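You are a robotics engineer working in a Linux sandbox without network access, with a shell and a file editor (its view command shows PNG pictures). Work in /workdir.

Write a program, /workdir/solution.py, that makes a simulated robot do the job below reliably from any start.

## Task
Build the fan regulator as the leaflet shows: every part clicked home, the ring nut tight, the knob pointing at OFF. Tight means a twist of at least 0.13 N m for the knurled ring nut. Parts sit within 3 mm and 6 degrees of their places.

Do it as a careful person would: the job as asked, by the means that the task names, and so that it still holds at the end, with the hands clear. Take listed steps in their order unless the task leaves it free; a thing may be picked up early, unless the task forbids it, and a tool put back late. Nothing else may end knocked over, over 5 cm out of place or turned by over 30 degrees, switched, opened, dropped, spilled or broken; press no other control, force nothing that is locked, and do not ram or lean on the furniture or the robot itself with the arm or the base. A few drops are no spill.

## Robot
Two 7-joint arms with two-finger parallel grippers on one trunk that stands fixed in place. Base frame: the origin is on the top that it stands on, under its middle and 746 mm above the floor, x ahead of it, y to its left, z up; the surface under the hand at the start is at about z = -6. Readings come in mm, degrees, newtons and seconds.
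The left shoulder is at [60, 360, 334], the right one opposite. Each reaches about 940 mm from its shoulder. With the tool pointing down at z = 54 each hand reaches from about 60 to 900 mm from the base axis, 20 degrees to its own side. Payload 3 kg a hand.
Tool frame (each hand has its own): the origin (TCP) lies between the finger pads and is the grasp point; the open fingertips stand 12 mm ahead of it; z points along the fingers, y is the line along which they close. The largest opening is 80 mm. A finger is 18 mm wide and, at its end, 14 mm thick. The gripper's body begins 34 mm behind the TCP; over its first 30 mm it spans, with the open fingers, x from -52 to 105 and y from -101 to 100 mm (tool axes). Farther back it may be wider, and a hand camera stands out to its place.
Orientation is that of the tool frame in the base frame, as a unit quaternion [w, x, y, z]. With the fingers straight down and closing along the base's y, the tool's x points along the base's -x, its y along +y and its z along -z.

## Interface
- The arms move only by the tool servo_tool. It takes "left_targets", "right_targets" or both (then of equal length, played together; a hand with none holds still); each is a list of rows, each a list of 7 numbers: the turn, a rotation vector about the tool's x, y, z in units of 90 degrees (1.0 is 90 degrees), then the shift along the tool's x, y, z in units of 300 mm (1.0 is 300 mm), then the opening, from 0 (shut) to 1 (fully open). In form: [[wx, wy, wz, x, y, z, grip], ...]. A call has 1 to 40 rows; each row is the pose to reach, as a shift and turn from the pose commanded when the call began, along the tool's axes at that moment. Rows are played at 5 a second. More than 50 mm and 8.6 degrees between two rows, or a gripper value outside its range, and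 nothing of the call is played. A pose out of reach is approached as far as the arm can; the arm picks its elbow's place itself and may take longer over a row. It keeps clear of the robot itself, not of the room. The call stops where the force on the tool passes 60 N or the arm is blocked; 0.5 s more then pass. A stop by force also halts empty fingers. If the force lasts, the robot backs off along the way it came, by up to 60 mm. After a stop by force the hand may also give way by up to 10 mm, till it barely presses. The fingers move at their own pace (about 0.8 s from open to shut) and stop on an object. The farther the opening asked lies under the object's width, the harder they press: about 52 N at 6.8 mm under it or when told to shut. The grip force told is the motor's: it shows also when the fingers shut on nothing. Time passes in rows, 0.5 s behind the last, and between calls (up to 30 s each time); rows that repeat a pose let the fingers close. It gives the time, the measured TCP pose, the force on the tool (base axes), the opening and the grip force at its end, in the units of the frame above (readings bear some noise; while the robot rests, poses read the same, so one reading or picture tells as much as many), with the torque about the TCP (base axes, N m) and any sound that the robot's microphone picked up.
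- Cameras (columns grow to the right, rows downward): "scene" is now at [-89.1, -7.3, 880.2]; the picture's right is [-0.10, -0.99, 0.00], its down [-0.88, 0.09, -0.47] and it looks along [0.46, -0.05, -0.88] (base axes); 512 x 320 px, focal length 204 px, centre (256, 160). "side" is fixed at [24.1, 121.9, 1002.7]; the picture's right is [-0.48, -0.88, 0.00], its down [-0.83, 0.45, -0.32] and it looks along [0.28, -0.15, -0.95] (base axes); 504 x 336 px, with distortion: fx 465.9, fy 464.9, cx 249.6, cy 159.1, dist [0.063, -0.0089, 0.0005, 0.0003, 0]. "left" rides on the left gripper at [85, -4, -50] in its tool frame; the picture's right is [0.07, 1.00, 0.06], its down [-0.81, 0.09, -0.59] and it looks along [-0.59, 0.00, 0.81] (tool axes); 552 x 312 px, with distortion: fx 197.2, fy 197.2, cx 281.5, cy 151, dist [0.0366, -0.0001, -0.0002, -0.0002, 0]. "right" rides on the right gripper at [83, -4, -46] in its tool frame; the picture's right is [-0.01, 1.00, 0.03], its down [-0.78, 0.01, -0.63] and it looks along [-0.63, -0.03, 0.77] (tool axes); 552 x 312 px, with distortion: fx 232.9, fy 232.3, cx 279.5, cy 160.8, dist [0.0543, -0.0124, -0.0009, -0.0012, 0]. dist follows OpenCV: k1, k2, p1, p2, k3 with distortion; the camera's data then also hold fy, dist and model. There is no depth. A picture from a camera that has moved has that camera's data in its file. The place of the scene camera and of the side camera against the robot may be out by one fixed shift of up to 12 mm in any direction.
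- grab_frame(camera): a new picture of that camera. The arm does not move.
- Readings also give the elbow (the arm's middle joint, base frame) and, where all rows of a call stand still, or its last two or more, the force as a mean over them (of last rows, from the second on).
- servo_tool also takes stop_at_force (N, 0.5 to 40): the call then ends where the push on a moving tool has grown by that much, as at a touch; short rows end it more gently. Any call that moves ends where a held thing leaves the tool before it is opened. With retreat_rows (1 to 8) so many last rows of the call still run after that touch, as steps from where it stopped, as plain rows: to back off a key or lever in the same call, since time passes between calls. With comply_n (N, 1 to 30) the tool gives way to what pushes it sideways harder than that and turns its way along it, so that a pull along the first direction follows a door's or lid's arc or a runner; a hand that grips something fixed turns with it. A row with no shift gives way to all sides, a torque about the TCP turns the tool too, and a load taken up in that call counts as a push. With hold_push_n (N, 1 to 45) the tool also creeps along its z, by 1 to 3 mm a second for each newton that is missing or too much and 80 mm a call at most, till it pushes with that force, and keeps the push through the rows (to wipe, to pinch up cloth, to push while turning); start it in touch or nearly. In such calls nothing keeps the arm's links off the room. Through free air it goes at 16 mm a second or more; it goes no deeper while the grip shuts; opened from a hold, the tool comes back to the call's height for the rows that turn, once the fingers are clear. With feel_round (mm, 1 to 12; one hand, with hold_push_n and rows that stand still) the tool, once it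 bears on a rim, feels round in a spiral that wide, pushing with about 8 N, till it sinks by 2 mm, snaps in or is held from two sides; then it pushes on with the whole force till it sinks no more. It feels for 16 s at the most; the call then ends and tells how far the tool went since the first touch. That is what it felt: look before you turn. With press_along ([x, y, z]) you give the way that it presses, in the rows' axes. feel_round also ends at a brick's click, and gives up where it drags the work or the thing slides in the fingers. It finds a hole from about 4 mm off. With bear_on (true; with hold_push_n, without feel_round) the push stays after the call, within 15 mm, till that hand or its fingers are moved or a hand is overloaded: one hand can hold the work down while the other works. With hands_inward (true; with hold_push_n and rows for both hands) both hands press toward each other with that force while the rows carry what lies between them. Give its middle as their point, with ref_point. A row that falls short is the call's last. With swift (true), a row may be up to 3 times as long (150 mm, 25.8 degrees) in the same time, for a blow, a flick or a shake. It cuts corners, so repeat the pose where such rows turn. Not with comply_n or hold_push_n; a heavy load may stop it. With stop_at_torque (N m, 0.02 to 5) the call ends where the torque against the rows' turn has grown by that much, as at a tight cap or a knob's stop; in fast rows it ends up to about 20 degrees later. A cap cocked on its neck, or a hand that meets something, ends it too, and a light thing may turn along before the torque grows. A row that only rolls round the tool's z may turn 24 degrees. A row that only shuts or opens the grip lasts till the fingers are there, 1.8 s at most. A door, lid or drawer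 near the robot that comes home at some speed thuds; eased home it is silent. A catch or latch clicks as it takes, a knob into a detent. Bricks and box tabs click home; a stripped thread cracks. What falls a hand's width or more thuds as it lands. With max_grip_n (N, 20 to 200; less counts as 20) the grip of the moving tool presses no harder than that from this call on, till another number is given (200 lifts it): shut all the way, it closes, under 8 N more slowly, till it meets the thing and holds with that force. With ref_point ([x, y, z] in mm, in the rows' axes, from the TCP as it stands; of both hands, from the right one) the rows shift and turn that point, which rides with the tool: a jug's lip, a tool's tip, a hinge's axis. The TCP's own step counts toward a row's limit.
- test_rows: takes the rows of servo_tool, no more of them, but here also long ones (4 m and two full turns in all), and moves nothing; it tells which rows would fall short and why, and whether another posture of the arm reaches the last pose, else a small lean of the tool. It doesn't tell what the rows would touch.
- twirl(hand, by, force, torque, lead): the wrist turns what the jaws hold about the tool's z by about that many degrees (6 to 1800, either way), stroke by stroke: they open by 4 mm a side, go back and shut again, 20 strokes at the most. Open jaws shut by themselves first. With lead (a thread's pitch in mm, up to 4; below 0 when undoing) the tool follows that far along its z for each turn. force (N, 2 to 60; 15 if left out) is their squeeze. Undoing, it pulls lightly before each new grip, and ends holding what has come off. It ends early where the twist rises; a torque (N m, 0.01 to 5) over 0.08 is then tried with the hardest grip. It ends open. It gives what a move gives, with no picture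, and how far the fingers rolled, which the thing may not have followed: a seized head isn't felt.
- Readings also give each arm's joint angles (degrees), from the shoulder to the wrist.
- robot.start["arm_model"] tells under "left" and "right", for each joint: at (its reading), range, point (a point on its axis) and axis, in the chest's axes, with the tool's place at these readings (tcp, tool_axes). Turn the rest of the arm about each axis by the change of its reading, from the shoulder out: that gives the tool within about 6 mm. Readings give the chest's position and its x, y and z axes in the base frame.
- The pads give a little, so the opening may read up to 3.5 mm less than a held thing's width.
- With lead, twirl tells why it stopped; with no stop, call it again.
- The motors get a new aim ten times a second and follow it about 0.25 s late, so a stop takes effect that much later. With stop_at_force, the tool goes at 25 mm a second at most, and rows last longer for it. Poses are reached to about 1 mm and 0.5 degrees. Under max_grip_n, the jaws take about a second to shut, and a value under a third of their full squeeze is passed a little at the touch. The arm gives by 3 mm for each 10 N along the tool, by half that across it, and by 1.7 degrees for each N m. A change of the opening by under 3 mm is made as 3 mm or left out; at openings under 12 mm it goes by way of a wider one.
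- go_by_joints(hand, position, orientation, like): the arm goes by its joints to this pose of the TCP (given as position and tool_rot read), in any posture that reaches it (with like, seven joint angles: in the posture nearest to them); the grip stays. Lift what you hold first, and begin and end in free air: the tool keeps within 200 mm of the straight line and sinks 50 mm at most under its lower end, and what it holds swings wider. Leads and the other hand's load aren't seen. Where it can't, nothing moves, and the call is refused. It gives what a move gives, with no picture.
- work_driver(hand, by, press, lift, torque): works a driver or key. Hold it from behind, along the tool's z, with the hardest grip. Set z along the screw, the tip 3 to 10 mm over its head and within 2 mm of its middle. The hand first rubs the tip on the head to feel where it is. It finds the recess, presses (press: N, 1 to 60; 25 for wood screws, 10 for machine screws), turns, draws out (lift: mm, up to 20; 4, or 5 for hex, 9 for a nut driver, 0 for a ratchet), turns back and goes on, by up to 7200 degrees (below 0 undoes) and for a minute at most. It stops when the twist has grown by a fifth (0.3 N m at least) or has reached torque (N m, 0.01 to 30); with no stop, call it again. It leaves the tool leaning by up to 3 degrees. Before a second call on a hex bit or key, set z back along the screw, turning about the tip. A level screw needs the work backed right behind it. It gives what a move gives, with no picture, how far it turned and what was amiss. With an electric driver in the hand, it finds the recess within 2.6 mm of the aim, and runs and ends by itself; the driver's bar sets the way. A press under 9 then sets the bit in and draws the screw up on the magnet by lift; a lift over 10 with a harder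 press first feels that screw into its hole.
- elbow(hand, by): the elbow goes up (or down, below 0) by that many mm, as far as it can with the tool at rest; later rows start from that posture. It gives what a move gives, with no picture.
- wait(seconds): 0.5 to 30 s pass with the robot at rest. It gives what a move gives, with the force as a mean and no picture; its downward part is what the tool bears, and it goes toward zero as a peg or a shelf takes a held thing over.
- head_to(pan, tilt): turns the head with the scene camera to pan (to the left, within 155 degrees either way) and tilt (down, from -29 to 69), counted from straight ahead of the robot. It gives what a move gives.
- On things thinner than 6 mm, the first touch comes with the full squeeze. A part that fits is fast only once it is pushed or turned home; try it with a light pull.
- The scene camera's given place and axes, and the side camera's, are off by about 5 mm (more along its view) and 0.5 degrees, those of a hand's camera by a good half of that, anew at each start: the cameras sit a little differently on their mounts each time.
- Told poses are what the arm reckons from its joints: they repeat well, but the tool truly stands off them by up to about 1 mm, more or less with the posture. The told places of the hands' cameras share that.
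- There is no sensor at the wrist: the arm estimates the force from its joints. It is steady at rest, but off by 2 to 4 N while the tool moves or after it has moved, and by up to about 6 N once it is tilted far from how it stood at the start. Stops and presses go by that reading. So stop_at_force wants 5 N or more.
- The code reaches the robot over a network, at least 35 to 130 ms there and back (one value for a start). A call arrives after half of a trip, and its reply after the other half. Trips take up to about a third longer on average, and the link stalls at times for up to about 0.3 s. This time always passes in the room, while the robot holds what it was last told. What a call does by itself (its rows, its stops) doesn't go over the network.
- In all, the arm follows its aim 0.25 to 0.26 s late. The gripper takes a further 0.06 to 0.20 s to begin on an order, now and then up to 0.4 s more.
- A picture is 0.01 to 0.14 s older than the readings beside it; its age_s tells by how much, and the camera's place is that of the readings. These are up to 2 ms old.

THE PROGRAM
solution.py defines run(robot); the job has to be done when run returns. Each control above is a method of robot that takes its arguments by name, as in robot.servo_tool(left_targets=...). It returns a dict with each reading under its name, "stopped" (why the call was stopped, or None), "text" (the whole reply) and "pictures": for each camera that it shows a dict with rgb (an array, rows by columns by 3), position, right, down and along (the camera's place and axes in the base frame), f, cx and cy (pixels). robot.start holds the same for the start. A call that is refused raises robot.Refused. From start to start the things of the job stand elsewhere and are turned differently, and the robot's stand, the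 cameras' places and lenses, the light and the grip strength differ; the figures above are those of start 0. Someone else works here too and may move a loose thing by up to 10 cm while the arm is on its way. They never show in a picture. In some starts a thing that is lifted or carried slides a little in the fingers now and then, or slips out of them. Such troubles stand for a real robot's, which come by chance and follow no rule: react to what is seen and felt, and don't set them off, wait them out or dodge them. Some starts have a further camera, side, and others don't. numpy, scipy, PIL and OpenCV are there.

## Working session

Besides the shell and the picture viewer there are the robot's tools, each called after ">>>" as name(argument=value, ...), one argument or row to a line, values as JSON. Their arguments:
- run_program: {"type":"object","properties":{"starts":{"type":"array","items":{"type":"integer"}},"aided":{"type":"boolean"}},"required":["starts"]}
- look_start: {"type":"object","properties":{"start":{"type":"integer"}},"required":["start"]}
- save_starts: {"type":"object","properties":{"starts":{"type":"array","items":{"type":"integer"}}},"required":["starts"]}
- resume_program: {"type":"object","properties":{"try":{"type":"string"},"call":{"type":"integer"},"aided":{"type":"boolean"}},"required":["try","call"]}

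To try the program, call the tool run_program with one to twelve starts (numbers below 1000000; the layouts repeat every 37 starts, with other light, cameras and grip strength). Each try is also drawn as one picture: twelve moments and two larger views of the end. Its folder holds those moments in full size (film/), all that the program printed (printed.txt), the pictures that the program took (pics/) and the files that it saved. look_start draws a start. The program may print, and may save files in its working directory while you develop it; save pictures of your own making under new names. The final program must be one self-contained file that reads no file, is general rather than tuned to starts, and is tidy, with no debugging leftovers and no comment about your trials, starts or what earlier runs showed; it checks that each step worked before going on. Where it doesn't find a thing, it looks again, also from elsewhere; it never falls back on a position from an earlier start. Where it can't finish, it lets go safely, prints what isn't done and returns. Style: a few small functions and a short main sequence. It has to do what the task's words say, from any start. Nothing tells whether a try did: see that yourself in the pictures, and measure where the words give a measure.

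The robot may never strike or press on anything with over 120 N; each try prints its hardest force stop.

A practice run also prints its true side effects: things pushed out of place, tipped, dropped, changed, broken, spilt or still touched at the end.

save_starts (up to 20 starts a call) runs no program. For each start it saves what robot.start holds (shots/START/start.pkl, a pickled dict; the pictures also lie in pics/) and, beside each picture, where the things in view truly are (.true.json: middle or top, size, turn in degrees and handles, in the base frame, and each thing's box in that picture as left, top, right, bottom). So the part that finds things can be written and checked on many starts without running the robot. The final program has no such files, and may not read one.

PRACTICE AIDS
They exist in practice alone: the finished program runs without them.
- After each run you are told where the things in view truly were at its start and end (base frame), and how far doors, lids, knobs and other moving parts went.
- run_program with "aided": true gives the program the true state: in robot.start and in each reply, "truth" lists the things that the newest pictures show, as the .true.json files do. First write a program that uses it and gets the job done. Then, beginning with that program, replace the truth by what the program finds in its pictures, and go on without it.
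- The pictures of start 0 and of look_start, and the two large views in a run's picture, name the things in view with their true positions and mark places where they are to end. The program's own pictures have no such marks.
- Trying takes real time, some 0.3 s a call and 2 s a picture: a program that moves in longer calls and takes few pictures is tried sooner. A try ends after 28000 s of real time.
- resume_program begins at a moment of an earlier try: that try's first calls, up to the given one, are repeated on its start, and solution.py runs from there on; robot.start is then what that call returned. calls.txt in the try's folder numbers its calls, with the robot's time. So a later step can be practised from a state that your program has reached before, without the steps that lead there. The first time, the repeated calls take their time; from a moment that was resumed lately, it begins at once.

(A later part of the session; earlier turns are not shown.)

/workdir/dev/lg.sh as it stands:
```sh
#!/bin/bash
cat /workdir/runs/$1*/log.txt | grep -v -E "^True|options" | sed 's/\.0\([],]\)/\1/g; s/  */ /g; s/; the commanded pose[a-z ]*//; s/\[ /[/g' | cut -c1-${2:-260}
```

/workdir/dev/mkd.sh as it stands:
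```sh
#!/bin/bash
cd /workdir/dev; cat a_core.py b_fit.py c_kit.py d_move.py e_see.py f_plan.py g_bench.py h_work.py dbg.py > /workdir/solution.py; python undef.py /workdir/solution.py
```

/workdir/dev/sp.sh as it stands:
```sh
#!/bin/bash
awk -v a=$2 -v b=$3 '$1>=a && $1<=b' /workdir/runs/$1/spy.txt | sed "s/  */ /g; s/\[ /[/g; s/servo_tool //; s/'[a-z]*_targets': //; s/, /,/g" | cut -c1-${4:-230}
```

```bash
cd /workdir/dev && ./lg.sh 029 200 | grep -v stock | cut -c1-220 | head -90
```

```text
mat q0.36 [373.68 59.05 6.08] leaflet q0.71 [615.64 1.06 166.71] [[610, 2, 128], -92, 0, [-4, 261]]
calibrated left 10 q0.62 [371.4 60.1 7.13] 0.928 [3.79 -0.76 0.38] [[371, 60, 16], -94, 0, [7, 25]]
calibrated right 10 q0.66 [371.38 59.9 6.62] 0.928 [4.77 0.44 -7.57] [[371, 60, 16], -94, 0, [7, 25]]
leaflet [610.59 2.4 167.27]
 untwist right [58. -16. -33. 69. -11. 124. 20.] 
 locate ['l20', 'l22'] q0.52 a1.00 err [-0.1 -0.1 -1.1] tilt 126/50
 short left [226.8 -265.17 16.5 ] [75.75 53.32 0. 82.12 -3.06 63.58 -46.05] 37 row 33: the arm would meet the other arm; short by 18.0 mm and 3.0 deg
 short left [226.8 -265.17 16.5 ] [75.75 53.32 0. 82.12 -3.06 63.58 -46.05] 22 row 20: the arm would meet the other arm; short by 38.0 mm and 0.0 deg
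 short left [226.8 -265.17 16.5 ] [75.75 53.32 0. 82.12 -3.06 63.58 -46.05] 25 row 19: the arm would meet the other arm; short by 48.0 mm and 8.0 deg
 picked left tilt 15->21 cost 0.7 w 19.4/21.8 t208 call 118
 locate ['l23', 'l25'] q0.55 a0.93 err [-0. 0.4 -0.5] tilt 89/90
 picked left tilt 50->-25 cost -2.2 w 18.9/21.8 t257 call 144
 locate ['l26', 'l28'] q0.93 a0.95 err [0.1 -0.4 -1.6] tilt 0/180 yaw 121
 picked left tilt 0->0 cost -7.5 FINAL w 19.1/21.9 t302 call 168
FINAL GRASP
Traceback (most recent call last):
 File "solution.py", line 1686, in run
 try: run2(Spy(robot))
 ~~~~^^^^^^^^^^^^
 File "solution.py", line 1641, in run
 build(bench)
 ~~~~~^^^^^^^
 File "solution.py", line 1695, in build
 for _ in range(4): advance(bench,NUT)
 ~~~~~~~^^^^^^^^^^^
 File "solution.py", line 1611, in advance
 (mount if move.grasp.final else stage)(bench, part, move)
 ~~~~~~~~~~~~~~~~~~~~~~~~~~~~~~~~~~~~~~^^^^^^^^^^^^^^^^^^^
 File "solution.py", line 1697, in mount
 log("FINAL GRASP"); raise SystemError
 ^^^^^^^^^^^^^^^^^
SystemError

real 213 cpu 35 pics 29
 untwist left [48. -15. -27. 70. -8. 123. 17.] UNWIND ODD [19.6 -2.4 -9. 48.6 -0.3 133.7 10.6]
mat q0.46 [327.74 22.9 1.36] leaflet q0.47 [573.69 -45.38 161.81] [[573, -46, 123], -106, 0, [-9, 256]]
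calibrated left 10 q0.64 [328.59 22.14 2.51] 0.955 [-5.06 -0.71 2.28] [[328, 22, 12], -102, 0, [2, 21]]
 untwist left [35. -13. -18. 69. -5. 123. 14.] 
calibrated right 10 q0.63 [328.72 22.2 2.34] 0.955 [0.29 -0.56 -1.11] [[328, 22, 12], -102, 0, [2, 21]]
leaflet [573.52 -46.35 162.79]
 locate ['r20', 'r22'] q0.75 a0.78 err [-0.1 0.6 0.2] tilt 0/0 yaw 108
 DRAG right [-31.82 31.82 0. ] [0.7 0.08 0.37] [-2. 0.2 0.4] 23
 dragged [-31.8 32.28 0.27] [-0.6 0.1 5.1] 24 [[81, -224, -6], -88, 0, [-9, -2]]
 locate ['l25', 'l27'] q0.71 a1.00 err [-0.5 0.2 0. ] tilt 0/0 yaw 138
 ELBOW left [25.9 45. 60.4 141.3 29.3 -13.7 64.3] [432.52 293.91 731.59] [10. -12.28 0. 69.26 -0. 123.03 10. ] [-82. 29. 132. 67. -28. 130. 35.]
 ELBOW left [25.9 45. 60.4 141.3 29.3 -13.7 64.3] [432.52 293.91 731.59] [10. -12.28 0. 69.26 -0. 123.03 10. ] [-82. 29. 132. 67. -28. 130. 35.]
 ELBOW left [25.9 45. 60.4 141.3 29.3 -13.7 64.3] [432.52 293.91 731.59] [10. -12.28 0. 69.26 -0. 123.03 10. ] [-102. 21. 137. 68. -17. 126. 26.]
 ELBOW left [25.9 45. 60.4 141.3 29.3 -13.7 64.3] [432.52 293.91 731.59] [10. -12.28 0. 69.26 -0. 123.03 10. ] [-79. 31. 132. 67. -30. 131. 37.]
 PARK BY JOINTS left [72.4 -181.4 87.3] [25.9 45. 60.4 141.3 29.3 -13.7 64.3]
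 untwist left [-29. 17. 117. 143. 31. 17. 83.] UNWIND ODD [-13.9 -2.3 22.3 48.2 1.2 133.9 9. ]
 picked left tilt 25->-25 cost -2.9 w 19.5/22.5 t241 call 137
 locate ['l28', 'l30'] q0.90 a0.97 err [0.3 -0.1 -0.2] tilt 0/0 yaw 94
 picked left tilt 0->0 cost -7.5 FINAL w 20.5/22.5 t294 call 172
FINAL GRASP
Traceback (most recent call last):
 File "solution.py", line 1686, in run
 try: run2(Spy(robot))
 ~~~~^^^^^^^^^^^^
 File "solution.py", line 1641, in run
 build(bench)
 ~~~~~^^^^^^^
 File "solution.py", line 1695, in build
 for _ in range(4): advance(bench,NUT)
 ~~~~~~~^^^^^^^^^^^
 File "solution.py", line 1611, in advance
 (mount if move.grasp.final else stage)(bench, part, move)
 ~~~~~~~~~~~~~~~~~~~~~~~~~~~~~~~~~~~~~~^^^^^^^^^^^^^^^^^^^
 File "solution.py", line 1697, in mount
 log("FINAL GRASP"); raise SystemError
 ^^^^^^^^^^^^^^^^^
SystemError

real 217 cpu 43 pics 31
```

```bash
cd /workdir/dev && ./mkd.sh && mkdir -p old/v30 && cp ?_*.py dbg.py old/v30/ && tail -3 ../solution.py
```

```text
unused __getattr__
unused os
    try: run2(Spy(robot))
    except Exception: log(traceback.format_exc()); print('EXC')
    finally: dump(); log('real %.0f cpu %.0f pics %d'%(time.time()-t0,time.process_time(),len(LOG)))
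```

>>> run_program(
  starts=[2,4,5,6,8,10,14,15,16,17,18,19],
  aided=true,
)

```text
start 2: the program ran to its end; ended at 1586 s after 889 calls; force stops 0; side effects: none; picture: runs/030_start2/film.png
truly, at the start (base frame, mm): dial plate middle [401.0, -207.0, 21.0], turned -174.0 degrees; circuit board middle [368.0, 279.0, 22.0], turned -85.0 degrees; rotary switch middle [303.0, 334.0, 20.0], turned 99.0 degrees; large capacitor middle [265.0, 148.0, 13.0], turned 51.0 degrees; medium capacitor middle [234.0, -181.0, 12.0], turned -172.0 degrees; small capacitor middle [462.0, 282.0, 0.0], turned -47.0 degrees; ceramic resistor middle [474.0, -160.0, 0.0], turned 179.0 degrees; terminal block middle [358.0, 182.0, 12.0], turned 67.0 degrees; regulator cover middle [349.0, -91.0, 24.0], turned -75.0 degrees; knurled ring nut middle [250.0, -262.0, 11.0], turned -122.0 degrees; regulator knob middle [254.0, 43.0, 16.0], turned 130.0 degrees; fan regulator leaflet middle [600.0, 127.0, 128.0], turned -90.0 degrees; regulator base middle [341.0, 69.0, 17.0], turned -88.0 degrees; regulator kit board middle [331.0, 69.0, 7.0], turned -88.0 degrees
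truly, at the end (base frame, mm): dial plate middle [341.0, 69.0, 47.0], turned -88.0 degrees; circuit board middle [341.0, 69.0, 22.0], turned -88.0 degrees; rotary switch middle [341.0, 69.0, 46.0], turned 92.0 degrees; large capacitor middle [340.0, 95.0, 30.0], turned -88.0 degrees; medium capacitor middle [340.0, 113.0, 29.0], turned 92.0 degrees; small capacitor middle [342.0, 46.0, 29.0], turned 92.0 degrees; ceramic resistor middle [342.0, 34.0, 29.0], turned -88.0 degrees; terminal block middle [343.0, 21.0, 29.0], turned 92.0 degrees; regulator cover middle [341.0, 69.0, 32.0], turned -88.0 degrees; knurled ring nut middle [341.0, 69.0, 53.0], turned 78.0 degrees; regulator knob middle [341.0, 69.0, 67.0], turned -87.0 degrees

start 4: the program ran to its end; ended at 1621 s after 897 calls; force stops 0; side effects: none; picture: runs/030_start4/film.png
truly, at the start (base frame, mm): dial plate middle [330.0, -228.0, 18.0], turned 159.0 degrees; circuit board middle [411.0, 231.0, 19.0], turned 98.0 degrees; rotary switch middle [272.0, 229.0, 17.0], turned 121.0 degrees; large capacitor middle [379.0, 344.0, 11.0], turned -56.0 degrees; medium capacitor middle [325.0, 236.0, 10.0], turned -47.0 degrees; small capacitor middle [275.0, 63.0, 9.0], turned -19.0 degrees; ceramic resistor middle [164.0, -118.0, -2.0], turned -11.0 degrees; terminal block middle [187.0, 114.0, -2.0], turned 141.0 degrees; regulator cover middle [355.0, -124.0, 21.0], turned 66.0 degrees; knurled ring nut middle [177.0, -321.0, -3.0], turned 21.0 degrees; regulator knob middle [182.0, 3.0, 2.0], turned -88.0 degrees; fan regulator leaflet middle [567.0, -41.0, 126.0], turned -98.0 degrees; regulator base middle [333.0, 40.0, 14.0], turned -101.0 degrees; regulator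 kit board middle [324.0, 42.0, 5.0], turned -101.0 degrees
truly, at the end (base frame, mm): dial plate middle [334.0, 40.0, 43.0], turned -101.0 degrees; circuit board middle [334.0, 40.0, 19.0], turned -101.0 degrees; rotary switch middle [334.0, 40.0, 42.0], turned 79.0 degrees; large capacitor middle [339.0, 65.0, 27.0], turned -101.0 degrees; medium capacitor middle [342.0, 82.0, 26.0], turned -102.0 degrees; small capacitor middle [329.0, 18.0, 25.0], turned 79.0 degrees; ceramic resistor middle [327.0, 7.0, 26.0], turned 79.0 degrees; terminal block middle [325.0, -6.0, 26.0], turned -101.0 degrees; regulator cover middle [334.0, 40.0, 29.0], turned -101.0 degrees; knurled ring nut middle [334.0, 40.0, 49.0], turned 4.0 degrees; regulator knob middle [334.0, 40.0, 63.0], turned -100.0 degrees

start 5: the program ran to its end; ended at 1384 s after 795 calls; force stops 0; side effects: none; picture: runs/030_start5/film.png
truly, at the start (base frame, mm): dial plate middle [361.0, -286.0, 20.0], turned 155.0 degrees; circuit board middle [424.0, 197.0, 20.0], turned 53.0 degrees; rotary switch middle [390.0, 297.0, 19.0], turned -36.0 degrees; large capacitor middle [457.0, 287.0, 12.0], turned 128.0 degrees; medium capacitor middle [286.0, 34.0, 11.0], turned 106.0 degrees; small capacitor middle [473.0, 74.0, 10.0], turned 63.0 degrees; ceramic resistor middle [338.0, -334.0, 10.0], turned -121.0 degrees; terminal block middle [435.0, -10.0, 11.0], turned -134.0 degrees; regulator cover middle [369.0, -146.0, 23.0], turned 4.0 degrees; knurled ring nut middle [243.0, -227.0, 9.0], turned -22.0 degrees; regulator knob middle [184.0, -81.0, 3.0], turned -75.0 degrees; fan regulator leaflet middle [594.0, -31.0, 126.0], turned -95.0 degrees; regulator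 base middle [358.0, -4.0, 16.0], turned -98.0 degrees; regulator kit board middle [348.0, -3.0, 6.0], turned -98.0 degrees
truly, at the end (base frame, mm): dial plate middle [358.0, -5.0, 46.0], turned -99.0 degrees; circuit board middle [358.0, -5.0, 21.0], turned -99.0 degrees; rotary switch middle [358.0, -5.0, 45.0], turned 81.0 degrees; large capacitor middle [362.0, 22.0, 29.0], turned -99.0 degrees; medium capacitor middle [365.0, 39.0, 28.0], turned 81.0 degrees; small capacitor middle [354.0, -28.0, 27.0], turned -99.0 degrees; ceramic resistor middle [352.0, -40.0, 28.0], turned -99.0 degrees; terminal block middle [350.0, -53.0, 28.0], turned 81.0 degrees; regulator cover middle [358.0, -5.0, 31.0], turned -99.0 degrees; knurled ring nut middle [358.0, -5.0, 52.0], turned -73.0 degrees; regulator knob middle [358.0, -5.0, 67.0], turned -97.0 degrees

start 6: the program ran to its end; ended at 3720 s after 2577 calls; force stops 0; side effects: none; picture: runs/030_start6/film.png
truly, at the start (base frame, mm): dial plate middle [362.0, -90.0, 19.0], turned -165.0 degrees; circuit board middle [347.0, 386.0, 20.0], turned -72.0 degrees; rotary switch middle [238.0, 340.0, 18.0], turned 46.0 degrees; large capacitor middle [351.0, 501.0, 11.0], turned 39.0 degrees; medium capacitor middle [373.0, 270.0, 10.0], turned 173.0 degrees; small capacitor middle [378.0, 303.0, 9.0], turned -112.0 degrees; ceramic resistor middle [192.0, 11.0, 10.0], turned 173.0 degrees; regulator cover middle [361.0, 60.0, 22.0], turned 4.0 degrees; knurled ring nut middle [177.0, -98.0, -2.0], turned -88.0 degrees; regulator knob middle [149.0, 36.0, 3.0], turned 165.0 degrees; fan regulator leaflet middle [557.0, 176.0, 127.0], turned -91.0 degrees; regulator base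 middle [309.0, 181.0, 15.0], turned -89.0 degrees
truly, at the end (base frame, mm): dial plate middle [310.0, 180.0, 45.0], turned -89.0 degrees; circuit board middle [310.0, 181.0, 20.0], turned -89.0 degrees; rotary switch middle [311.0, 180.0, 46.0], turned -166.0 degrees; large capacitor middle [310.0, 206.0, 29.0], turned -89.0 degrees; medium capacitor middle [309.0, 223.0, 27.0], turned 92.0 degrees; small capacitor middle [311.0, 158.0, 26.0], turned -89.0 degrees; ceramic resistor middle [311.0, 147.0, 26.0], turned -89.0 degrees; regulator cover middle [310.0, 181.0, 31.0], turned -89.0 degrees; knurled ring nut middle [311.0, 180.0, 54.0], turned -90.0 degrees; regulator knob middle [311.0, 180.0, 67.0], turned -86.0 degrees
Looking again: the hand met something on its way down.
Looking again: the ring nut is not where it seemed to be.
Looking again: the ring nut is not where it seemed to be.
Looking again: the ring nut is not where it seemed to be.
Looking again: the hand holds 0 mm instead of 7 mm.
Looking again: the ring nut is not where it seemed to be.
Looking again: the ring nut is not where it seemed to be.
Looking again: the hand holds 0 mm instead of 7 mm.
Looking again: the ring nut is not where it seemed to be.
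Looking again: the hand holds 0 mm instead of 7 mm.
Looking again: the hand met something on its way down.
Looking again: the knob does not go into its seat.
Looking again: the knob does not go into its seat.
Looking again: the knob is not where it seemed to be.
Looking again: the knob is not where it seemed to be.
Looking again: the knob is not where it seemed to be.
Looking again: the knob is not where it seemed to be.
Looking again: the knob is not where it seemed to be.
Looking again: the knob is not where it seemed to be.
Looking again: the knob is not where it seemed to be.
Looking again: the knob is not where it seemed to be.
Looking again: the knob is not where it seemed to be.

start 8: the program ran to its end; ended at 2494 s after 1508 calls; force stops 0; side effects: none; picture: runs/030_start8/film.png
truly, at the start (base frame, mm): dial plate middle [316.0, -251.0, 16.0], turned -165.0 degrees; circuit board middle [409.0, 209.0, 17.0], turned 108.0 degrees; rotary switch middle [261.0, 28.0, 15.0], turned 114.0 degrees; large capacitor middle [256.0, 98.0, 8.0], turned 105.0 degrees; medium capacitor middle [361.0, 103.0, 7.0], turned -163.0 degrees; small capacitor middle [252.0, -249.0, 6.0], turned 41.0 degrees; ceramic resistor middle [188.0, 92.0, -5.0], turned -85.0 degrees; terminal block middle [451.0, 140.0, 7.0], turned 4.0 degrees; regulator cover middle [338.0, -134.0, 19.0], turned -165.0 degrees; knurled ring nut middle [107.0, -251.0, -6.0], turned -89.0 degrees; regulator knob middle [151.0, -17.0, -1.0], turned 71.0 degrees; fan regulator leaflet middle [573.0, -46.0, 123.0], turned -106.0 degrees; regulator base middle [328.0, 22.0, 12.0], turned -102.0 degrees; regulator kit board middle [319.0, 24.0, 2.0], turned -102.0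 degrees
truly, at the end (base frame, mm): dial plate middle [330.0, 22.0, 42.0], turned -102.0 degrees; circuit board middle [329.0, 22.0, 17.0], turned -103.0 degrees; rotary switch middle [329.0, 22.0, 40.0], turned 77.0 degrees; large capacitor middle [335.0, 47.0, 25.0], turned -103.0 degrees; medium capacitor middle [339.0, 64.0, 24.0], turned 78.0 degrees; small capacitor middle [324.0, 0.0, 23.0], turned -103.0 degrees; ceramic resistor middle [322.0, -12.0, 23.0], turned 77.0 degrees; terminal block middle [319.0, -24.0, 23.0], turned -103.0 degrees; regulator cover middle [329.0, 22.0, 26.0], turned -102.0 degrees; knurled ring nut middle [104.0, -250.0, -6.0], turned -87.0 degrees; regulator knob middle [329.0, 22.0, 61.0], turned -105.0 degrees
Looking again: the small capacitor is not where it seemed to be.
Looking again: the small capacitor is not in sight.
Looking again: the medium capacitor is not where it seemed to be.
Looking again: the arm was stopped on its way.
Looking again: the hand met something on its way down.
Looking again: the ring nut is not where it seemed to be.
Looking again: the ring nut is not where it seemed to be.
Looking again: the hand met something on its way down.
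Looking again: no way to take the ring nut was found.
Looking again: the arm was stopped on its way.
Looking again: the ring nut is not where it seemed to be.

start 10: the program ran to its end; ended at 2152 s after 1328 calls; force stops 0; side effects: none; picture: runs/030_start10/film.png
truly, at the start (base frame, mm): dial plate middle [413.0, -269.0, 19.0], turned 18.0 degrees; circuit board middle [353.0, 221.0, 20.0], turned -96.0 degrees; rotary switch middle [269.0, 294.0, 18.0], turned -19.0 degrees; large capacitor middle [273.0, 255.0, 12.0], turned -153.0 degrees; medium capacitor middle [267.0, -2.0, 11.0], turned 116.0 degrees; small capacitor middle [217.0, -1.0, 10.0], turned -138.0 degrees; ceramic resistor middle [180.0, -91.0, -2.0], turned -38.0 degrees; terminal block middle [380.0, 119.0, 11.0], turned 173.0 degrees; regulator cover middle [345.0, -139.0, 23.0], turned 104.0 degrees; knurled ring nut middle [200.0, -295.0, -3.0], turned 130.0 degrees; regulator knob middle [199.0, -175.0, 3.0], turned -9.0 degrees; fan regulator leaflet middle [564.0, 84.0, 126.0], turned -83.0 degrees; regulator base middle [332.0, 5.0, 16.0], turned -84.0 degrees; yellow link lead middle [367.0, -548.0, -4.0]; yellow link plug middle [304.0, -470.0, -1.0], turned 59.0 degrees; regulator kit board middle [322.0, 5.0, 6.0], turned -84.0 degrees
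truly, at the end (base frame, mm): dial plate middle [332.0, 5.0, 46.0], turned -127.0 degrees; circuit board middle [332.0, 5.0, 21.0], turned -84.0 degrees; rotary switch middle [332.0, 5.0, 45.0], turned 96.0 degrees; large capacitor middle [329.0, 32.0, 29.0], turned 96.0 degrees; medium capacitor middle [327.0, 50.0, 28.0], turned -84.0 degrees; small capacitor middle [334.0, -18.0, 27.0], turned 96.0 degrees; ceramic resistor middle [336.0, -31.0, 28.0], turned -83.0 degrees; terminal block middle [337.0, -44.0, 28.0], turned 97.0 degrees; regulator cover middle [332.0, 5.0, 31.0], turned -84.0 degrees; knurled ring nut middle [332.0, 5.0, 52.0], turned -176.0 degrees; regulator knob middle [332.0, 5.0, 67.0], turned -85.0 degrees
Looking again: the arm was stopped on its way.
Looking again: the dial plate is not in sight.
Looking again: the dial plate is not in sight.
Looking again: the dial plate is not in sight.
Looking again: the dial plate is not in sight.
Looking again: the dial plate is not in sight.
Looking again: the dial plate is not in sight.
Looking again: the dial plate is not in sight.
Looking again: the dial plate is not in sight.
Looking again: the dial plate is not in sight.
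Looking again: the dial plate is not in sight.
Looking again: the dial plate is not in sight.

start 14: the program ran to its end; ended at 1598 s after 870 calls; force stops 0; side effects: none; picture: runs/030_start14/film.png
truly, at the start (base frame, mm): dial plate middle [363.0, -208.0, 19.0], turned 167.0 degrees; circuit board middle [389.0, 277.0, 20.0], turned 95.0 degrees; rotary switch middle [261.0, 144.0, 18.0], turned 81.0 degrees; large capacitor middle [317.0, 368.0, 11.0], turned -27.0 degrees; medium capacitor middle [442.0, 100.0, 10.0], turned -28.0 degrees; small capacitor middle [255.0, -48.0, 9.0], turned -114.0 degrees; ceramic resistor middle [264.0, 72.0, 9.0], turned -18.0 degrees; terminal block middle [321.0, 165.0, 10.0], turned -8.0 degrees; regulator cover middle [375.0, -98.0, 22.0], turned 94.0 degrees; knurled ring nut middle [251.0, -243.0, 9.0], turned -54.0 degrees; regulator knob middle [220.0, 21.0, 14.0], turned 133.0 degrees; fan regulator leaflet middle [584.0, 93.0, 126.0], turned -90.0 degrees; regulator base middle [331.0, 73.0, 15.0], turned -94.0 degrees; regulator kit board middle [321.0, 74.0, 5.0], turned -94.0 degrees
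truly, at the end (base frame, mm): dial plate middle [331.0, 72.0, 45.0], turned -94.0 degrees; circuit board middle [331.0, 73.0, 20.0], turned -95.0 degrees; rotary switch middle [331.0, 73.0, 44.0], turned -95.0 degrees; large capacitor middle [333.0, 99.0, 28.0], turned 85.0 degrees; medium capacitor middle [335.0, 116.0, 27.0], turned -95.0 degrees; small capacitor middle [329.0, 49.0, 26.0], turned -95.0 degrees; ceramic resistor middle [328.0, 37.0, 27.0], turned 85.0 degrees; terminal block middle [327.0, 24.0, 27.0], turned -94.0 degrees; regulator cover middle [331.0, 73.0, 30.0], turned -95.0 degrees; knurled ring nut middle [331.0, 73.0, 51.0], turned -138.0 degrees; regulator knob middle [331.0, 73.0, 65.0], turned -95.0 degrees

start 15: the program ran to its end; ended at 2334 s after 1273 calls; force stops 0; side effects: none; picture: runs/030_start15/film.png
truly, at the start (base frame, mm): dial plate middle [358.0, -283.0, 18.0], turned 4.0 degrees; circuit board middle [435.0, 181.0, 19.0], turned -88.0 degrees; rotary switch middle [412.0, 333.0, 3.0], turned -7.0 degrees; large capacitor middle [419.0, 276.0, 10.0], turned 139.0 degrees; medium capacitor middle [504.0, -67.0, -2.0], turned -90.0 degrees; small capacitor middle [502.0, 31.0, -3.0], turned -4.0 degrees; ceramic resistor middle [284.0, 43.0, 9.0], turned -153.0 degrees; terminal block middle [263.0, -104.0, 10.0], turned 135.0 degrees; regulator cover middle [341.0, -163.0, 21.0], turned 38.0 degrees; knurled ring nut middle [183.0, -350.0, -3.0], turned -6.0 degrees; regulator knob middle [231.0, -116.0, 13.0], turned 81.0 degrees; fan regulator leaflet middle [622.0, -44.0, 126.0], turned -102.0 degrees; regulator base middle [364.0, -14.0, 14.0], turned -101.0 degrees; regulator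 kit board middle [355.0, -12.0, 5.0], turned -101.0 degrees; yellow link lead middle [259.0, -534.0, -4.0]
truly, at the end (base frame, mm): dial plate middle [365.0, -14.0, 43.0], turned -100.0 degrees; circuit board middle [365.0, -15.0, 19.0], turned -101.0 degrees; rotary switch middle [365.0, -15.0, 42.0], turned 79.0 degrees; large capacitor middle [369.0, 10.0, 27.0], turned 79.0 degrees; medium capacitor middle [373.0, 26.0, 26.0], turned -101.0 degrees; small capacitor middle [360.0, -37.0, 25.0], turned 79.0 degrees; ceramic resistor middle [358.0, -49.0, 26.0], turned -101.0 degrees; terminal block middle [356.0, -61.0, 26.0], turned 79.0 degrees; regulator cover middle [365.0, -15.0, 29.0], turned -101.0 degrees; knurled ring nut middle [365.0, -15.0, 49.0], turned 107.0 degrees; regulator knob middle [365.0, -15.0, 63.0], turned -100.0 degrees
Looking again: the arm was stopped on its way.
Looking again: the arm was stopped on its way.
Looking again: the rotary switch is not where it seemed to be.
Looking again: the ring nut is not where it seemed to be.

start 16: the program ran to its end; ended at 2014 s after 1122 calls; force stops 0; side effects: none; picture: runs/030_start16/film.png
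truly, at the start (base frame, mm): dial plate middle [342.0, -216.0, 21.0], turned 169.0 degrees; circuit board middle [414.0, 256.0, 22.0], turned -117.0 degrees; rotary switch middle [183.0, 87.0, 9.0], turned -56.0 degrees; large capacitor middle [272.0, 116.0, 14.0], turned -177.0 degrees; medium capacitor middle [397.0, 169.0, 13.0], turned -90.0 degrees; small capacitor middle [324.0, 172.0, 12.0], turned -135.0 degrees; ceramic resistor middle [295.0, -330.0, 1.0], turned -50.0 degrees; terminal block middle [144.0, -121.0, 1.0], turned -54.0 degrees; regulator cover middle [317.0, -106.0, 24.0], turned 86.0 degrees; knurled ring nut middle [151.0, -260.0, 0.0], turned 36.0 degrees; regulator knob middle [251.0, -52.0, 16.0], turned -80.0 degrees; fan regulator leaflet middle [595.0, 57.0, 129.0], turned -101.0 degrees; regulator base middle [340.0, 62.0, 17.0], turned -99.0 degrees; yellow link plug middle [165.0, -410.0, 2.0], turned 37.0 degrees
truly, at the end (base frame, mm): dial plate middle [341.0, 67.0, 47.0], turned -100.0 degrees; circuit board middle [341.0, 67.0, 22.0], turned -99.0 degrees; rotary switch middle [341.0, 67.0, 46.0], turned -100.0 degrees; large capacitor middle [346.0, 92.0, 30.0], turned -99.0 degrees; medium capacitor middle [348.0, 109.0, 29.0], turned 81.0 degrees; small capacitor middle [338.0, 44.0, 29.0], turned 81.0 degrees; ceramic resistor middle [336.0, 32.0, 29.0], turned -99.0 degrees; terminal block middle [334.0, 20.0, 29.0], turned 80.0 degrees; regulator cover middle [341.0, 67.0, 32.0], turned -99.0 degrees; knurled ring nut middle [341.0, 67.0, 53.0], turned 61.0 degrees; regulator knob middle [341.0, 67.0, 67.0], turned -98.0 degrees
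Looking again: the hand met something on its way down.
Looking again: the arm was stopped on its way.
Looking again: the terminal block is not where it seemed to be.

start 17: the program ran to its end; ended at 1907 s after 1014 calls; force stops 0; side effects: none; picture: runs/030_start17/film.png
truly, at the start (base frame, mm): dial plate middle [433.0, -81.0, 18.0], turned 162.0 degrees; circuit board middle [338.0, 369.0, 19.0], turned 98.0 degrees; rotary switch middle [188.0, 133.0, 6.0], turned -21.0 degrees; large capacitor middle [210.0, 449.0, 10.0], turned -34.0 degrees; medium capacitor middle [467.0, 119.0, -2.0], turned 138.0 degrees; small capacitor middle [401.0, 277.0, 9.0], turned -44.0 degrees; ceramic resistor middle [375.0, -218.0, -2.0], turned -177.0 degrees; terminal block middle [235.0, 165.0, 10.0], turned -128.0 degrees; regulator cover middle [403.0, -6.0, 21.0], turned 19.0 degrees; knurled ring nut middle [292.0, -177.0, 4.0], turned -128.0 degrees; regulator knob middle [274.0, -18.0, 13.0], turned 173.0 degrees; fan regulator leaflet middle [592.0, 218.0, 126.0], turned -81.0 degrees; yellow link lead middle [377.0, -329.0, -4.0]; regulator base middle [339.0, 168.0, 14.0], turned -80.0 degrees; regulator kit board middle [330.0, 166.0, 5.0], turned -80.0 degrees; yellow link plug middle [342.0, -388.0, -1.0], turned 101.0 degrees
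truly, at the end (base frame, mm): dial plate middle [339.0, 169.0, 43.0], turned -79.0 degrees; circuit board middle [339.0, 168.0, 19.0], turned -80.0 degrees; rotary switch middle [339.0, 168.0, 42.0], turned 100.0 degrees; large capacitor middle [335.0, 193.0, 27.0], turned 100.0 degrees; medium capacitor middle [332.0, 210.0, 26.0], turned -80.0 degrees; small capacitor middle [343.0, 146.0, 25.0], turned 99.0 degrees; ceramic resistor middle [345.0, 135.0, 26.0], turned 100.0 degrees; terminal block middle [347.0, 122.0, 26.0], turned 100.0 degrees; regulator cover middle [339.0, 168.0, 29.0], turned -80.0 degrees; knurled ring nut middle [339.0, 168.0, 49.0], turned -150.0 degrees; regulator knob middle [339.0, 168.0, 62.0], turned -80.0 degrees
Looking again: the small capacitor is not where it seemed to be.
Looking again: the medium capacitor is not in sight.

start 18: the program ran to its end; ended at 1941 s after 1099 calls; force stops 1, the hardest at 60 N; side effects: none; picture: runs/030_start18/film.png
truly, at the start (base frame, mm): dial plate middle [372.0, -157.0, 22.0], turned 165.0 degrees; circuit board middle [458.0, 314.0, 23.0], turned 89.0 degrees; rotary switch middle [397.0, 345.0, 21.0], turned -51.0 degrees; large capacitor middle [513.0, 368.0, 14.0], turned 147.0 degrees; medium capacitor middle [338.0, 163.0, 13.0], turned 75.0 degrees; small capacitor middle [461.0, 80.0, 12.0], turned -108.0 degrees; ceramic resistor middle [228.0, -71.0, 13.0], turned -3.0 degrees; terminal block middle [306.0, 184.0, 13.0], turned -137.0 degrees; regulator cover middle [368.0, -19.0, 25.0], turned 79.0 degrees; knurled ring nut middle [162.0, -205.0, 1.0], turned 96.0 degrees; regulator knob middle [222.0, -26.0, 17.0], turned 42.0 degrees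; fan regulator leaflet middle [618.0, 58.0, 130.0], turned -100.0 degrees; regulator base middle [380.0, 122.0, 18.0], turned -102.0 degrees; regulator kit board middle [371.0, 124.0, 8.0], turned -102.0 degrees; yellow link lead middle [413.0, 611.0, -1.0]
truly, at the end (base frame, mm): dial plate middle [380.0, 121.0, 48.0], turned -102.0 degrees; circuit board middle [381.0, 121.0, 23.0], turned -102.0 degrees; rotary switch middle [381.0, 121.0, 46.0], turned -103.0 degrees; large capacitor middle [386.0, 147.0, 31.0], turned 78.0 degrees; medium capacitor middle [390.0, 163.0, 30.0], turned -102.0 degrees; small capacitor middle [376.0, 99.0, 29.0], turned 77.0 degrees; ceramic resistor middle [374.0, 87.0, 30.0], turned 78.0 degrees; terminal block middle [371.0, 74.0, 30.0], turned -102.0 degrees; regulator cover middle [381.0, 121.0, 33.0], turned -102.0 degrees; knurled ring nut middle [381.0, 121.0, 54.0], turned 7.0 degrees; regulator knob middle [381.0, 121.0, 67.0], turned -102.0 degrees
Looking again: the large capacitor is not where it seemed to be.
Looking again: the hand met something on its way down.
Looking again: the hand met something on its way down.

start 19: the program ran to its end; ended at 1926 s after 1082 calls; force stops 0; side effects: none; picture: runs/030_start19/film.png
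truly, at the start (base frame, mm): dial plate middle [436.0, -256.0, 18.0], turned 5.0 degrees; circuit board middle [374.0, 243.0, 19.0], turned 127.0 degrees; rotary switch middle [220.0, 24.0, 8.0], turned -158.0 degrees; large capacitor middle [231.0, 318.0, 10.0], turned 67.0 degrees; medium capacitor middle [451.0, 136.0, 9.0], turned 20.0 degrees; small capacitor middle [455.0, -304.0, 8.0], turned 105.0 degrees; ceramic resistor middle [260.0, -200.0, 9.0], turned 120.0 degrees; terminal block middle [419.0, 124.0, 9.0], turned -63.0 degrees; regulator cover middle [397.0, -146.0, 21.0], turned -45.0 degrees; knurled ring nut middle [255.0, -291.0, 8.0], turned 101.0 degrees; regulator knob middle [235.0, -60.0, 13.0], turned -93.0 degrees; fan regulator leaflet middle [606.0, 89.0, 125.0], turned -85.0 degrees; yellow link lead middle [374.0, -520.0, -6.0]; yellow link plug middle [303.0, -468.0, -3.0], turned 62.0 degrees; regulator base middle [358.0, 22.0, 14.0], turned -85.0 degrees; yellow link plug middle [304.0, -519.0, -3.0], turned 60.0 degrees
truly, at the end (base frame, mm): dial plate middle [359.0, 23.0, 45.0], turned -85.0 degrees; circuit board middle [359.0, 22.0, 19.0], turned -85.0 degrees; rotary switch middle [359.0, 22.0, 44.0], turned 95.0 degrees; large capacitor middle [357.0, 49.0, 28.0], turned -85.0 degrees; medium capacitor middle [355.0, 67.0, 27.0], turned -85.0 degrees; ceramic resistor middle [362.0, -14.0, 26.0], turned -85.0 degrees; terminal block middle [363.0, -27.0, 26.0], turned -85.0 degrees; regulator cover middle [359.0, 22.0, 29.0], turned -85.0 degrees; knurled ring nut middle [359.0, 22.0, 51.0], turned 65.0 degrees; regulator knob middle [359.0, 22.0, 66.0], turned -85.0 degrees
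Looking again: the arm was stopped on its way.
Looking again: the arm was stopped on its way.
Looking again: the hand met something on its way down.
Looking again: the arm was stopped on its way.
```

```bash
cd /workdir/dev && for d in ../runs/030*; do echo == $d; grep -E "^   stopped|lower stopped|PARK BY|DRAG|FINGERTIPS|pop|thud|FAILED the (arm|hand)" $d/log.txt | sed 's/  */ /g' | cut -c1-230; done
```

```text
== ../runs/030_start10
 stopped stopped in row 17 (left hand): the held thing left the tool; the commanded pose is now the measured one [329.5 5.2 93.4] [ 38.7 11.3 12.9 147.7 -7.5 21.3 -116.4]
 FAILED the arm was stopped on its way t1115 call 655
== ../runs/030_start14
== ../runs/030_start15
 stopped stopped in row 14 (right hand): the held thing left the tool; the commanded pose is now the measured one [289.9 233.4 103.2] [ 49.4 31.7 18.4 117.6 -5.6 19.6 -41.5]
 FAILED the arm was stopped on its way t288 call 167
 stopped stopped in row 12 (right hand): the held thing left the tool; the commanded pose is now the measured one [257. 189.2 75.3] [ 71.8 29.4 -1.5 119.5 1.9 31.2 -29.4]
 FAILED the arm was stopped on its way t406 call 236
 DRAG right [ 43.47 -11.65 0. ] [0.66 0.04 0.3 ] [-0.9 -1.2 1.6] 173
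== ../runs/030_start16
 lower stopped [ 1.01 0.56 15.32] [ 0.1 -3.7 3. ] stopped in row 6 (right hand): the held thing left the tool; the commanded pose is now the measured one 31
 FAILED the hand met something on its way down t278 call 162
 stopped stopped in row 7 (right hand): the held thing left the tool; the commanded pose is now the measured one [293.4 76.2 92.1] [ 56.3 16.9 5.1 138.3 -3.7 25.1 -47.1]
 FAILED the arm was stopped on its way t664 call 390
== ../runs/030_start17
== ../runs/030_start18
 lower stopped [ 0.04 -0.28 10.45] [-1.9 -0.2 -1.3] stopped in row 7 (right hand): the force on the tool changed by as much as was asked; the commanded pose now lies on the row's line, as far along as the tool got 95
 FAILED the hand met something on its way down t928 call 545
 lower stopped [ 0.9 -0.07 9.15] [ 0.1 0. -0.6] stopped in row 7 (right hand): the force on the tool changed by as much as was asked; the commanded pose now lies on the row's line, as far along as the tool got 109
 FAILED the hand met something on its way down t1040 call 612
 touch [ 0.1 0.1 10.1] [-2.3 1.1 0.4] pop 168 err [-0. 0.9 -9.3] tilt 0/0 yaw 117
 twirl 450.0 [-0.5 0.3 -2.4] [-0.6 1.7 0.7] 19.7 pop snap 169 [[381.0, 122.0, 61.0], 51.0, 0, [57.0, 65.0]]
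 twirl 450.0 [-1.2 0.5 -2.41] [-0.1 1.5 -1.4] 40.7 pop snap 170 [[381.0, 123.0, 59.0], -39.0, 0, [56.0, 63.0]]
 twirl 450.0 [-1.6 0.1 -1.91] [ 0.4 0. -0.6] 28.2 pop snap 171 [[381.0, 122.0, 57.0], -128.0, 0, [54.0, 61.0]]
 twirl 450.0 [-1.9 0.8 -1.62] [-0.7 1.3 -1.3] 46.1 pop snap 172 [[380.0, 123.0, 56.0], 143.0, 0, [52.0, 59.0]]
 twirl 450.0 [-2.9 0.5 -1.83] [0. 0.5 0.5] 28.1 pop snap 173 [[380.0, 122.0, 54.0], 53.0, 0, [50.0, 57.0]]
 twirl 63.0 t rose to the torque asked for [ 0.1 -0.5 0.07] [ 0. -0.2 -0.6] 40.7 pop snap 174 [[381.0, 123.0, 54.0], 6.0, 0, [50.0, 57.0]]
 twirl 2.0 t rose to the torque asked for [-0.1 -0.4 -0.28] [-2.8 0.9 -0.4] 41.6 pop snap 175 [[381.0, 123.0, 54.0], 6.0, 0, [50.0, 57.0]]
 inspect 176 q0.83/0.83 [-0. 0.1 0.3] [-0.2 0.9 1.2] pop snap err [-0. -0.1 0. ] tilt 1/0 yaw -108
 FINGERTIPS rotary switch
 press 83.2/6 82.8/45 82.8/51 pop snap
 FINGERTIPS dial plate
 press 61.9/7 61.7/43 61.6/52 pop snap
== ../runs/030_start19
 stopped stopped in row 25 (right hand): the held thing left the tool; the commanded pose is now the measured one [358.5 22.7 108.7] [ 54.2 16.8 0.1 131.6 -14. 44.1 -29.9]
 FAILED the arm was stopped on its way t194 call 109
 stopped stopped in row 16 (left hand): the held thing left the tool; the commanded pose is now the measured one [ 346. -249.8 114.2] [ 54.8 37.4 11.7 98.9 -13.6 43.8 70.9]
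 FAILED the arm was stopped on its way t321 call 185
 lower stopped [-0.03 0.38 30.88] [ 0. -1.9 -0.5] stopped in row 4 (right hand): the held thing left the tool; the commanded pose is now the measured one 87
 FAILED the hand met something on its way down t794 call 465
 stopped stopped in row 3 (left hand): the arm was blocked (arm near the other arm); the commanded pose is now the measured one [246.2 323.2 96.7] [ 51.9 48.9 28.5 86.9 -27.8 51. 59.8]
 FAILED the arm was stopped on its way t1024 call 604
== ../runs/030_start2
== ../runs/030_start4
== ../runs/030_start5
== ../runs/030_start6
 PARK BY JOINTS right [318.5 228.6 93.5] [ 86.5 37.3 -21.5 105.3 19.7 41.1 53.7]
 touch [0.5 0.2 9.8] [-0.9 -1.3 3. ] pop 130 err [ 1.4 0.8 -8.9] tilt 0/0 yaw -138
 twirl 450.0 [-2.6 2. 1.5] [-0.4 -0.4 1.5] 20.9 pop 131 [[309.0, 183.0, 58.0], -41.0, 0, [54.0, 62.0]]
 twirl 450.0 [-2.4 2.4 2.05] [ 0.2 -0.8 0.2] 31.2 pop 132 [[310.0, 183.0, 56.0], -130.0, 0, [53.0, 60.0]]
 twirl 450.0 [-2.5 1.8 -0.19] [0.1 0.3 0.1] 18.6 pop 133 [[310.0, 182.0, 54.0], 140.0, 0, [51.0, 58.0]]
 twirl 450.0 [-2.4 2. 0.46] [-0.7 -0.3 0.3] 39.4 pop 134 [[310.0, 182.0, 53.0], 51.0, 0, [49.0, 56.0]]
 twirl 450.0 [-3.5 1.8 2.11] [ 1. -0.2 0.3] 34.7 pop 135 [[309.0, 182.0, 54.0], -43.0, 0, [50.0, 57.0]]
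 twirl 270.0 f its thread and is still held [-1.7 3.2 1.22] [ 0.1 -0.6 1. ] 46.9 pop pop 136 [[311.0, 183.0, 54.0], 49.0, 0, [51.0, 58.0]]
 twirl 450.0 [-1.8 0.9 1.82] [ 0.6 -0.3 0.4] 33.9 pop pop 137 [[311.0, 182.0, 54.0], -43.0, 0, [50.0, 57.0]]
 twirl 63.0 f its thread and is still held [0.2 0.4 0.72] [-0.5 -1.4 0.6] 15.0 pop pop pop 138 [[312.0, 182.0, 52.0], -107.0, 8, [47.0, 57.0]]
 twirl 11.0 t rose to the torque asked for [ 0. -0.5 0.12] [0.3 0.2 0. ] 18.1 pop pop pop 139 [[311.0, 182.0, 52.0], -114.0, 8, [47.0, 58.0]]
 twirl 9.0 t rose to the torque asked for [-1. -0.9 0.52] [0.3 0.3 0.3] 25.1 pop pop pop 140 [[310.0, 182.0, 52.0], -114.0, 8, [47.0, 58.0]]
 inspect 141 q0.65/0.66 [ 0.5 -0.6 3. ] [-0.2 5.4 1. ] pop pop pop err [ 0.2 -0.3 0.1] tilt 5/8 yaw 26
 lower stopped [ 1.05 -0.12 32.42] [-1.1 1.2 1. ] stopped in row 4 (right hand): the force on the tool changed by as much as was asked; the commanded pose now lies on the row's line, as far along as the tool got 147
 FAILED the hand met something on its way down t1570 call 878 pop pop pop
 FAILED the ring nut is not where it seemed to be t1657 call 945 pop pop pop
 FAILED the ring nut is not where it seemed to be t1730 call 998 pop pop pop
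 FAILED the ring nut is not where it seemed to be t1812 call 1060 pop pop pop
 FAILED the hand holds 0 mm instead of 7 mm t1917 call 1133 pop pop pop
 FAILED the ring nut is not where it seemed to be t1993 call 1193 pop pop pop
 FAILED the ring nut is not where it seemed to be t2077 call 1258 pop pop pop
 FAILED the hand holds 0 mm instead of 7 mm t2173 call 1327 pop pop pop
 FAILED the ring nut is not where it seemed to be t2246 call 1385 pop pop pop
 FAILED the hand holds 0 mm instead of 7 mm t2349 call 1456 pop pop pop
 lower stopped [-0.1 -0.52 4.53] [-0.1 -0.9 2.7] stopped in row 6 (left hand): the force on the tool changed by as much as was asked; the commanded pose now lies on the row's line, as far along as the tool got 288
 FAILED the hand met something on its way down t2436 call 1523 pop pop pop
 PARK BY JOINTS right [451. -75. 212.9] [ 80.3 11.2 -49. 125.3 20.2 66.4 18.9]
== ../runs/030_start8
 touch [-0.1 -0. 2. ] [ 0.6 -0.5 1.6] thud 74 err [ 0.1 0.2 -0.8] tilt 0/0 yaw -1
 press 37.3/7 37.3/7 36.3/14 thud snap
 inspect 75 q0.76/0.76 [ 0.1 0. -0.4] [0.5 0.9 0.2] thud snap err [ 0.1 -0.1 -0.1] tilt 1/0 yaw 1
 stopped stopped in row 18 (right hand): the held thing left the tool; the commanded pose is now the measured one [240.1 48.3 106.1] [ 75.2 24.3 2.6 123.4 -32.9 72.4 -10.3]
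 FAILED the arm was stopped on its way t943 call 617
 lower stopped [-0.48 0.33 7.63] [-0.8 1.2 0.3] stopped in row 6 (left hand): the force on the tool changed by as much as was asked; the commanded pose now lies on the row's line, as far along as the tool got 131
 FAILED the hand met something on its way down t1032 call 678
 PARK BY JOINTS left [ 101.9 -213.4 88.7] [129.9 35.2 -46.4 127.3 106.8 42.2 26.1]
 DRAG right [-31.82 31.82 0. ] [ 0.05 -0.28 -0. ] [-0.6 0. 2.2] 187
 PARK BY JOINTS left [ 72.4 -182.1 86.8] [ 25.6 45.8 60.6 141.3 28.6 -14.5 64.8]
 DRAG right [-11.65 43.47 0. ] [ 0.21 -0.48 -0.09] [-0.5 -0.9 2.4] 206
 DRAG right [-11.65 43.47 0. ] [0.09 0. 0.11] [0.8 1.2 2.3] 225
 lower stopped [-0.38 -0.6 32.25] [-0.5 -0.1 0.9] None 230
 FAILED the hand met something on its way down t1950 call 1202
 DRAG right [-11.65 43.47 0. ] [ 0.13 -0.95 -0. ] [-0.5 -0.7 3.3] 245
 DRAG right [ 0. 45. 0.] [ 0.32 -0.28 0.21] [1.3 0.6 2.7] 264
 stopped stopped in row 30 (left hand): the arm was blocked (arm near the other arm); the commanded pose is now the measured one [ 133.7 -211.2 177. ] [ 46.1 20.9 37.6 120.5 -18.2 44.3 8.2]
 FAILED the arm was stopped on its way t2270 call 1367
 DRAG right [-11.65 43.47 0. ] [ 0.44 -0.03 0.01] [-0.1 0.8 1.8] 280
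```

```bash
cd /workdir/dev && for r in 030_start6 030_start18 023_start10; do echo == $r; n=$(grep -m1 "pop" ../runs/$r/spy.txt | cut -d' ' -f1); ./sp.sh $r $((n-8)) $((n+3)) 330; done; grep -c pop ../runs/0{19,2,3}*/spy.txt | grep -v ":0"
```

```text
== 030_start6
773 t1194 l {24} [311.0,182.5,89.5] [-0.3,-1.7,1.3] [0.2,-0.01,0.05] 20.5 35.3 [30,-4,6,172,4,11,-3] 
774 t1194 wait r {'seconds': 0.5} [433.1,-294.1,771.3] [-1.4,1.0,-0.1] [-0.26,-0.16,-0.25] 80.0 0.0 [16,-2,-5,49,0,133,10] 
775 t1195 l {1} [311.4,181.1,90.3] [-0.5,-1.1,0.3] [0.21,0.02,-0.03] 20.5 35.2 [30,-4,7,172,2,12,-1] 
776 t1196 l {1} [311.1,181.3,91.2] [-0.1,-0.4,0.1] [0.16,0.04,-0.07] 20.5 35.2 [30,-5,7,172,2,12,-1] 
777 t1197 l {1} [312.5,181.4,91.1] [-0.6,-0.9,0.2] [0.2,0.05,-0.01] 20.5 34.9 [30,-4,6,172,2,12,-2] 
778 t1198 l {1} [311.3,181.1,91.2] [0.2,-0.6,0.8] [0.18,0.1,-0.03] 20.5 34.9 [30,-4,7,172,2,12,-1] 
780 t1198 l {1,'stop_at_force': 8} [312.2,181.3,86.3] [0.3,-0.4,1.6] [0.09,0.13,0.13] 20.5 34.5 [29,-3,7,172,2,11,-1] 
781 t1201 l {15,'stop_at_force': 6} [312.1,180.7,68.2] [-0.9,-1.3,3.0] [0.09,0.11,0.1] 20.5 35.2 [28,2,6,171,-2,7,2] stopped in row 10 (left hand): the force on the tool changed by as much as was asked; the commanded pose now lies on the row's line,as far along as the tool got {'heard': 'pop','stopped in row 10 (left hand)': "th
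783 t1230 twirl l {'by': 450,'force': 30,'torque': 0.25,'lead': np.float64(1.4029513293434823)} [309.5,182.7,69.7] [-0.4,-0.4,1.5] [0.04,0.09,0.15] 32.6 0.0 [14,2,21,172,1,7,-91] {'fingers rolled': 450.0,'strokes': 4}
== 030_start18
933 t1560 l {12} [163.1,-205.0,75.3] [-2.4,1.1,-1.4] [0.0,-0.29,-0.24] 38.0 0.0 [66,29,13,121,-12,31,6] 
934 t1564 l {8,'stop_at_force': 8} [162.3,-204.8,11.2] [-1.5,0.2,1.5] [0.03,-0.01,-0.17] 38.0 0.2 [69,38,10,119,-15,25,9] 
935 t1565 l {1} [162.4,-205.0,11.5] [-1.4,1.2,1.9] [-0.11,0.06,-0.1] 20.8 68.8 [69,38,10,119,-15,25,9] 
936 t1566 l {5} [163.3,-204.4,76.8] [0.9,0.6,0.2] [0.0,0.13,-0.36] 20.8 68.1 [66,29,13,121,-12,31,7] 
938 t1570 l {15} [382.2,121.9,95.8] [-1.3,-0.1,0.4] [0.02,-0.11,-0.18] 20.8 67.8 [36,6,0,156,0,19,0] 
940 t1571 l {1,'stop_at_force': 8} [382.1,123.2,91.2] [-1.4,-0.9,-0.3] [0.18,-0.1,-0.15] 20.8 67.8 [36,6,0,156,1,17,-1] 
941 t1574 l {15,'stop_at_force': 6} [382.2,122.7,73.6] [-2.3,1.1,0.4] [-0.06,-0.18,-0.06] 20.8 68.5 [40,10,-3,156,2,15,-1] stopped in row 10 (left hand): the force on the tool changed by as much as was asked; the commanded pose now lies on the row's line,as far along as the tool got {'heard': 'pop','stopped in row 10 (left hand)
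943 t1603 twirl l {'by': 450,'force': 30,'torque': 0.25,'lead': np.float64(1.434906205830494)} [381.7,123.0,71.2] [-0.6,1.7,0.7] [-0.13,-0.01,-0.08] 33.3 0.0 [13,11,20,155,-15,15,-80] {'heard': 'snap','fingers rolled': 450.0,'strokes': 4}
== 023_start10
819 t1272 l {1} [330.8,5.9,89.8] [0.8,0.4,2.3] [-0.06,-0.05,0.08] 20.6 62.0 [56,12,-3,148,1,20,-1] 
820 t1272 l {1} [330.9,5.9,89.7] [0.4,0.6,2.4] [-0.06,-0.2,0.03] 20.6 62.0 [55,12,-2,148,2,21,-2] 
821 t1273 l {1} [331.5,6.7,89.3] [0.8,1.0,2.1] [-0.2,-0.02,-0.02] 20.6 61.5 [56,12,-3,148,1,20,-1] 
822 t1276 l {15,'stop_at_force': 6} [331.7,6.5,71.8] [-0.5,1.1,3.4] [-0.03,-0.15,-0.09] 20.6 62.1 [55,15,-2,147,2,18,-2] stopped in row 10 (left hand): the force on the tool changed by as much as was asked; the commanded pose now lies on the row's line,as far along as the tool got {'stopped in row 10 (left hand)': "the force on 
824 t1328 twirl l {'by': 900,'force': 30,'torque': 0.25,'lead': np.float64(1.4794040468973753)} [329.9,6.5,69.5] [1.0,1.2,-0.5] [-0.22,0.04,-0.03] 33.0 0.2 [0,24,46,144,-45,25,-148] {'fingers rolled': 900.0,'strokes': 6}
826 t1329 elbow l {'by': 150} [329.9,6.8,68.8] [0.4,0.3,-0.7] [0.02,0.0,0.05] 33.0 0.0 [28,17,21,147,-20,18,-165] 
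827 t1378 twirl l {'by': 900,'force': 30,'torque': 0.25,'lead': np.float64(1.4794040468973753)} [330.2,5.4,68.5] [0.2,-0.5,3.6] [0.01,-0.14,-0.06] 20.6 26.8 [10,20,37,145,-37,21,-130] it has come off its thread and is still held {'heard': 'pop','fingers rolled': 696.0,'strokes': 5}
829 t1379 elbow l {'by': 150} [330.3,5.2,68.4] [-0.4,-0.8,4.9] [0.08,-0.05,0.03] 20.3 60.5 [22,18,26,146,-27,19,-137] 
830 t1436 twirl l {'by': 900,'force': 30,'torque': 0.25,'lead': np.float64(1.4794040468973753)} [329.9,6.5,66.7] [1.6,0.5,-0.2] [-0.06,0.05,-0.08] 32.6 0.1 [18,19,30,146,-29,20,-70] the twist at the wrist rose to the torque asked for {'fingers rolled': 707.0,'strokes': 6}
../runs/019_start1/spy.txt:1
../runs/023_start10/spy.txt:1
../runs/030_start18/spy.txt:1
../runs/030_start6/spy.txt:3
```

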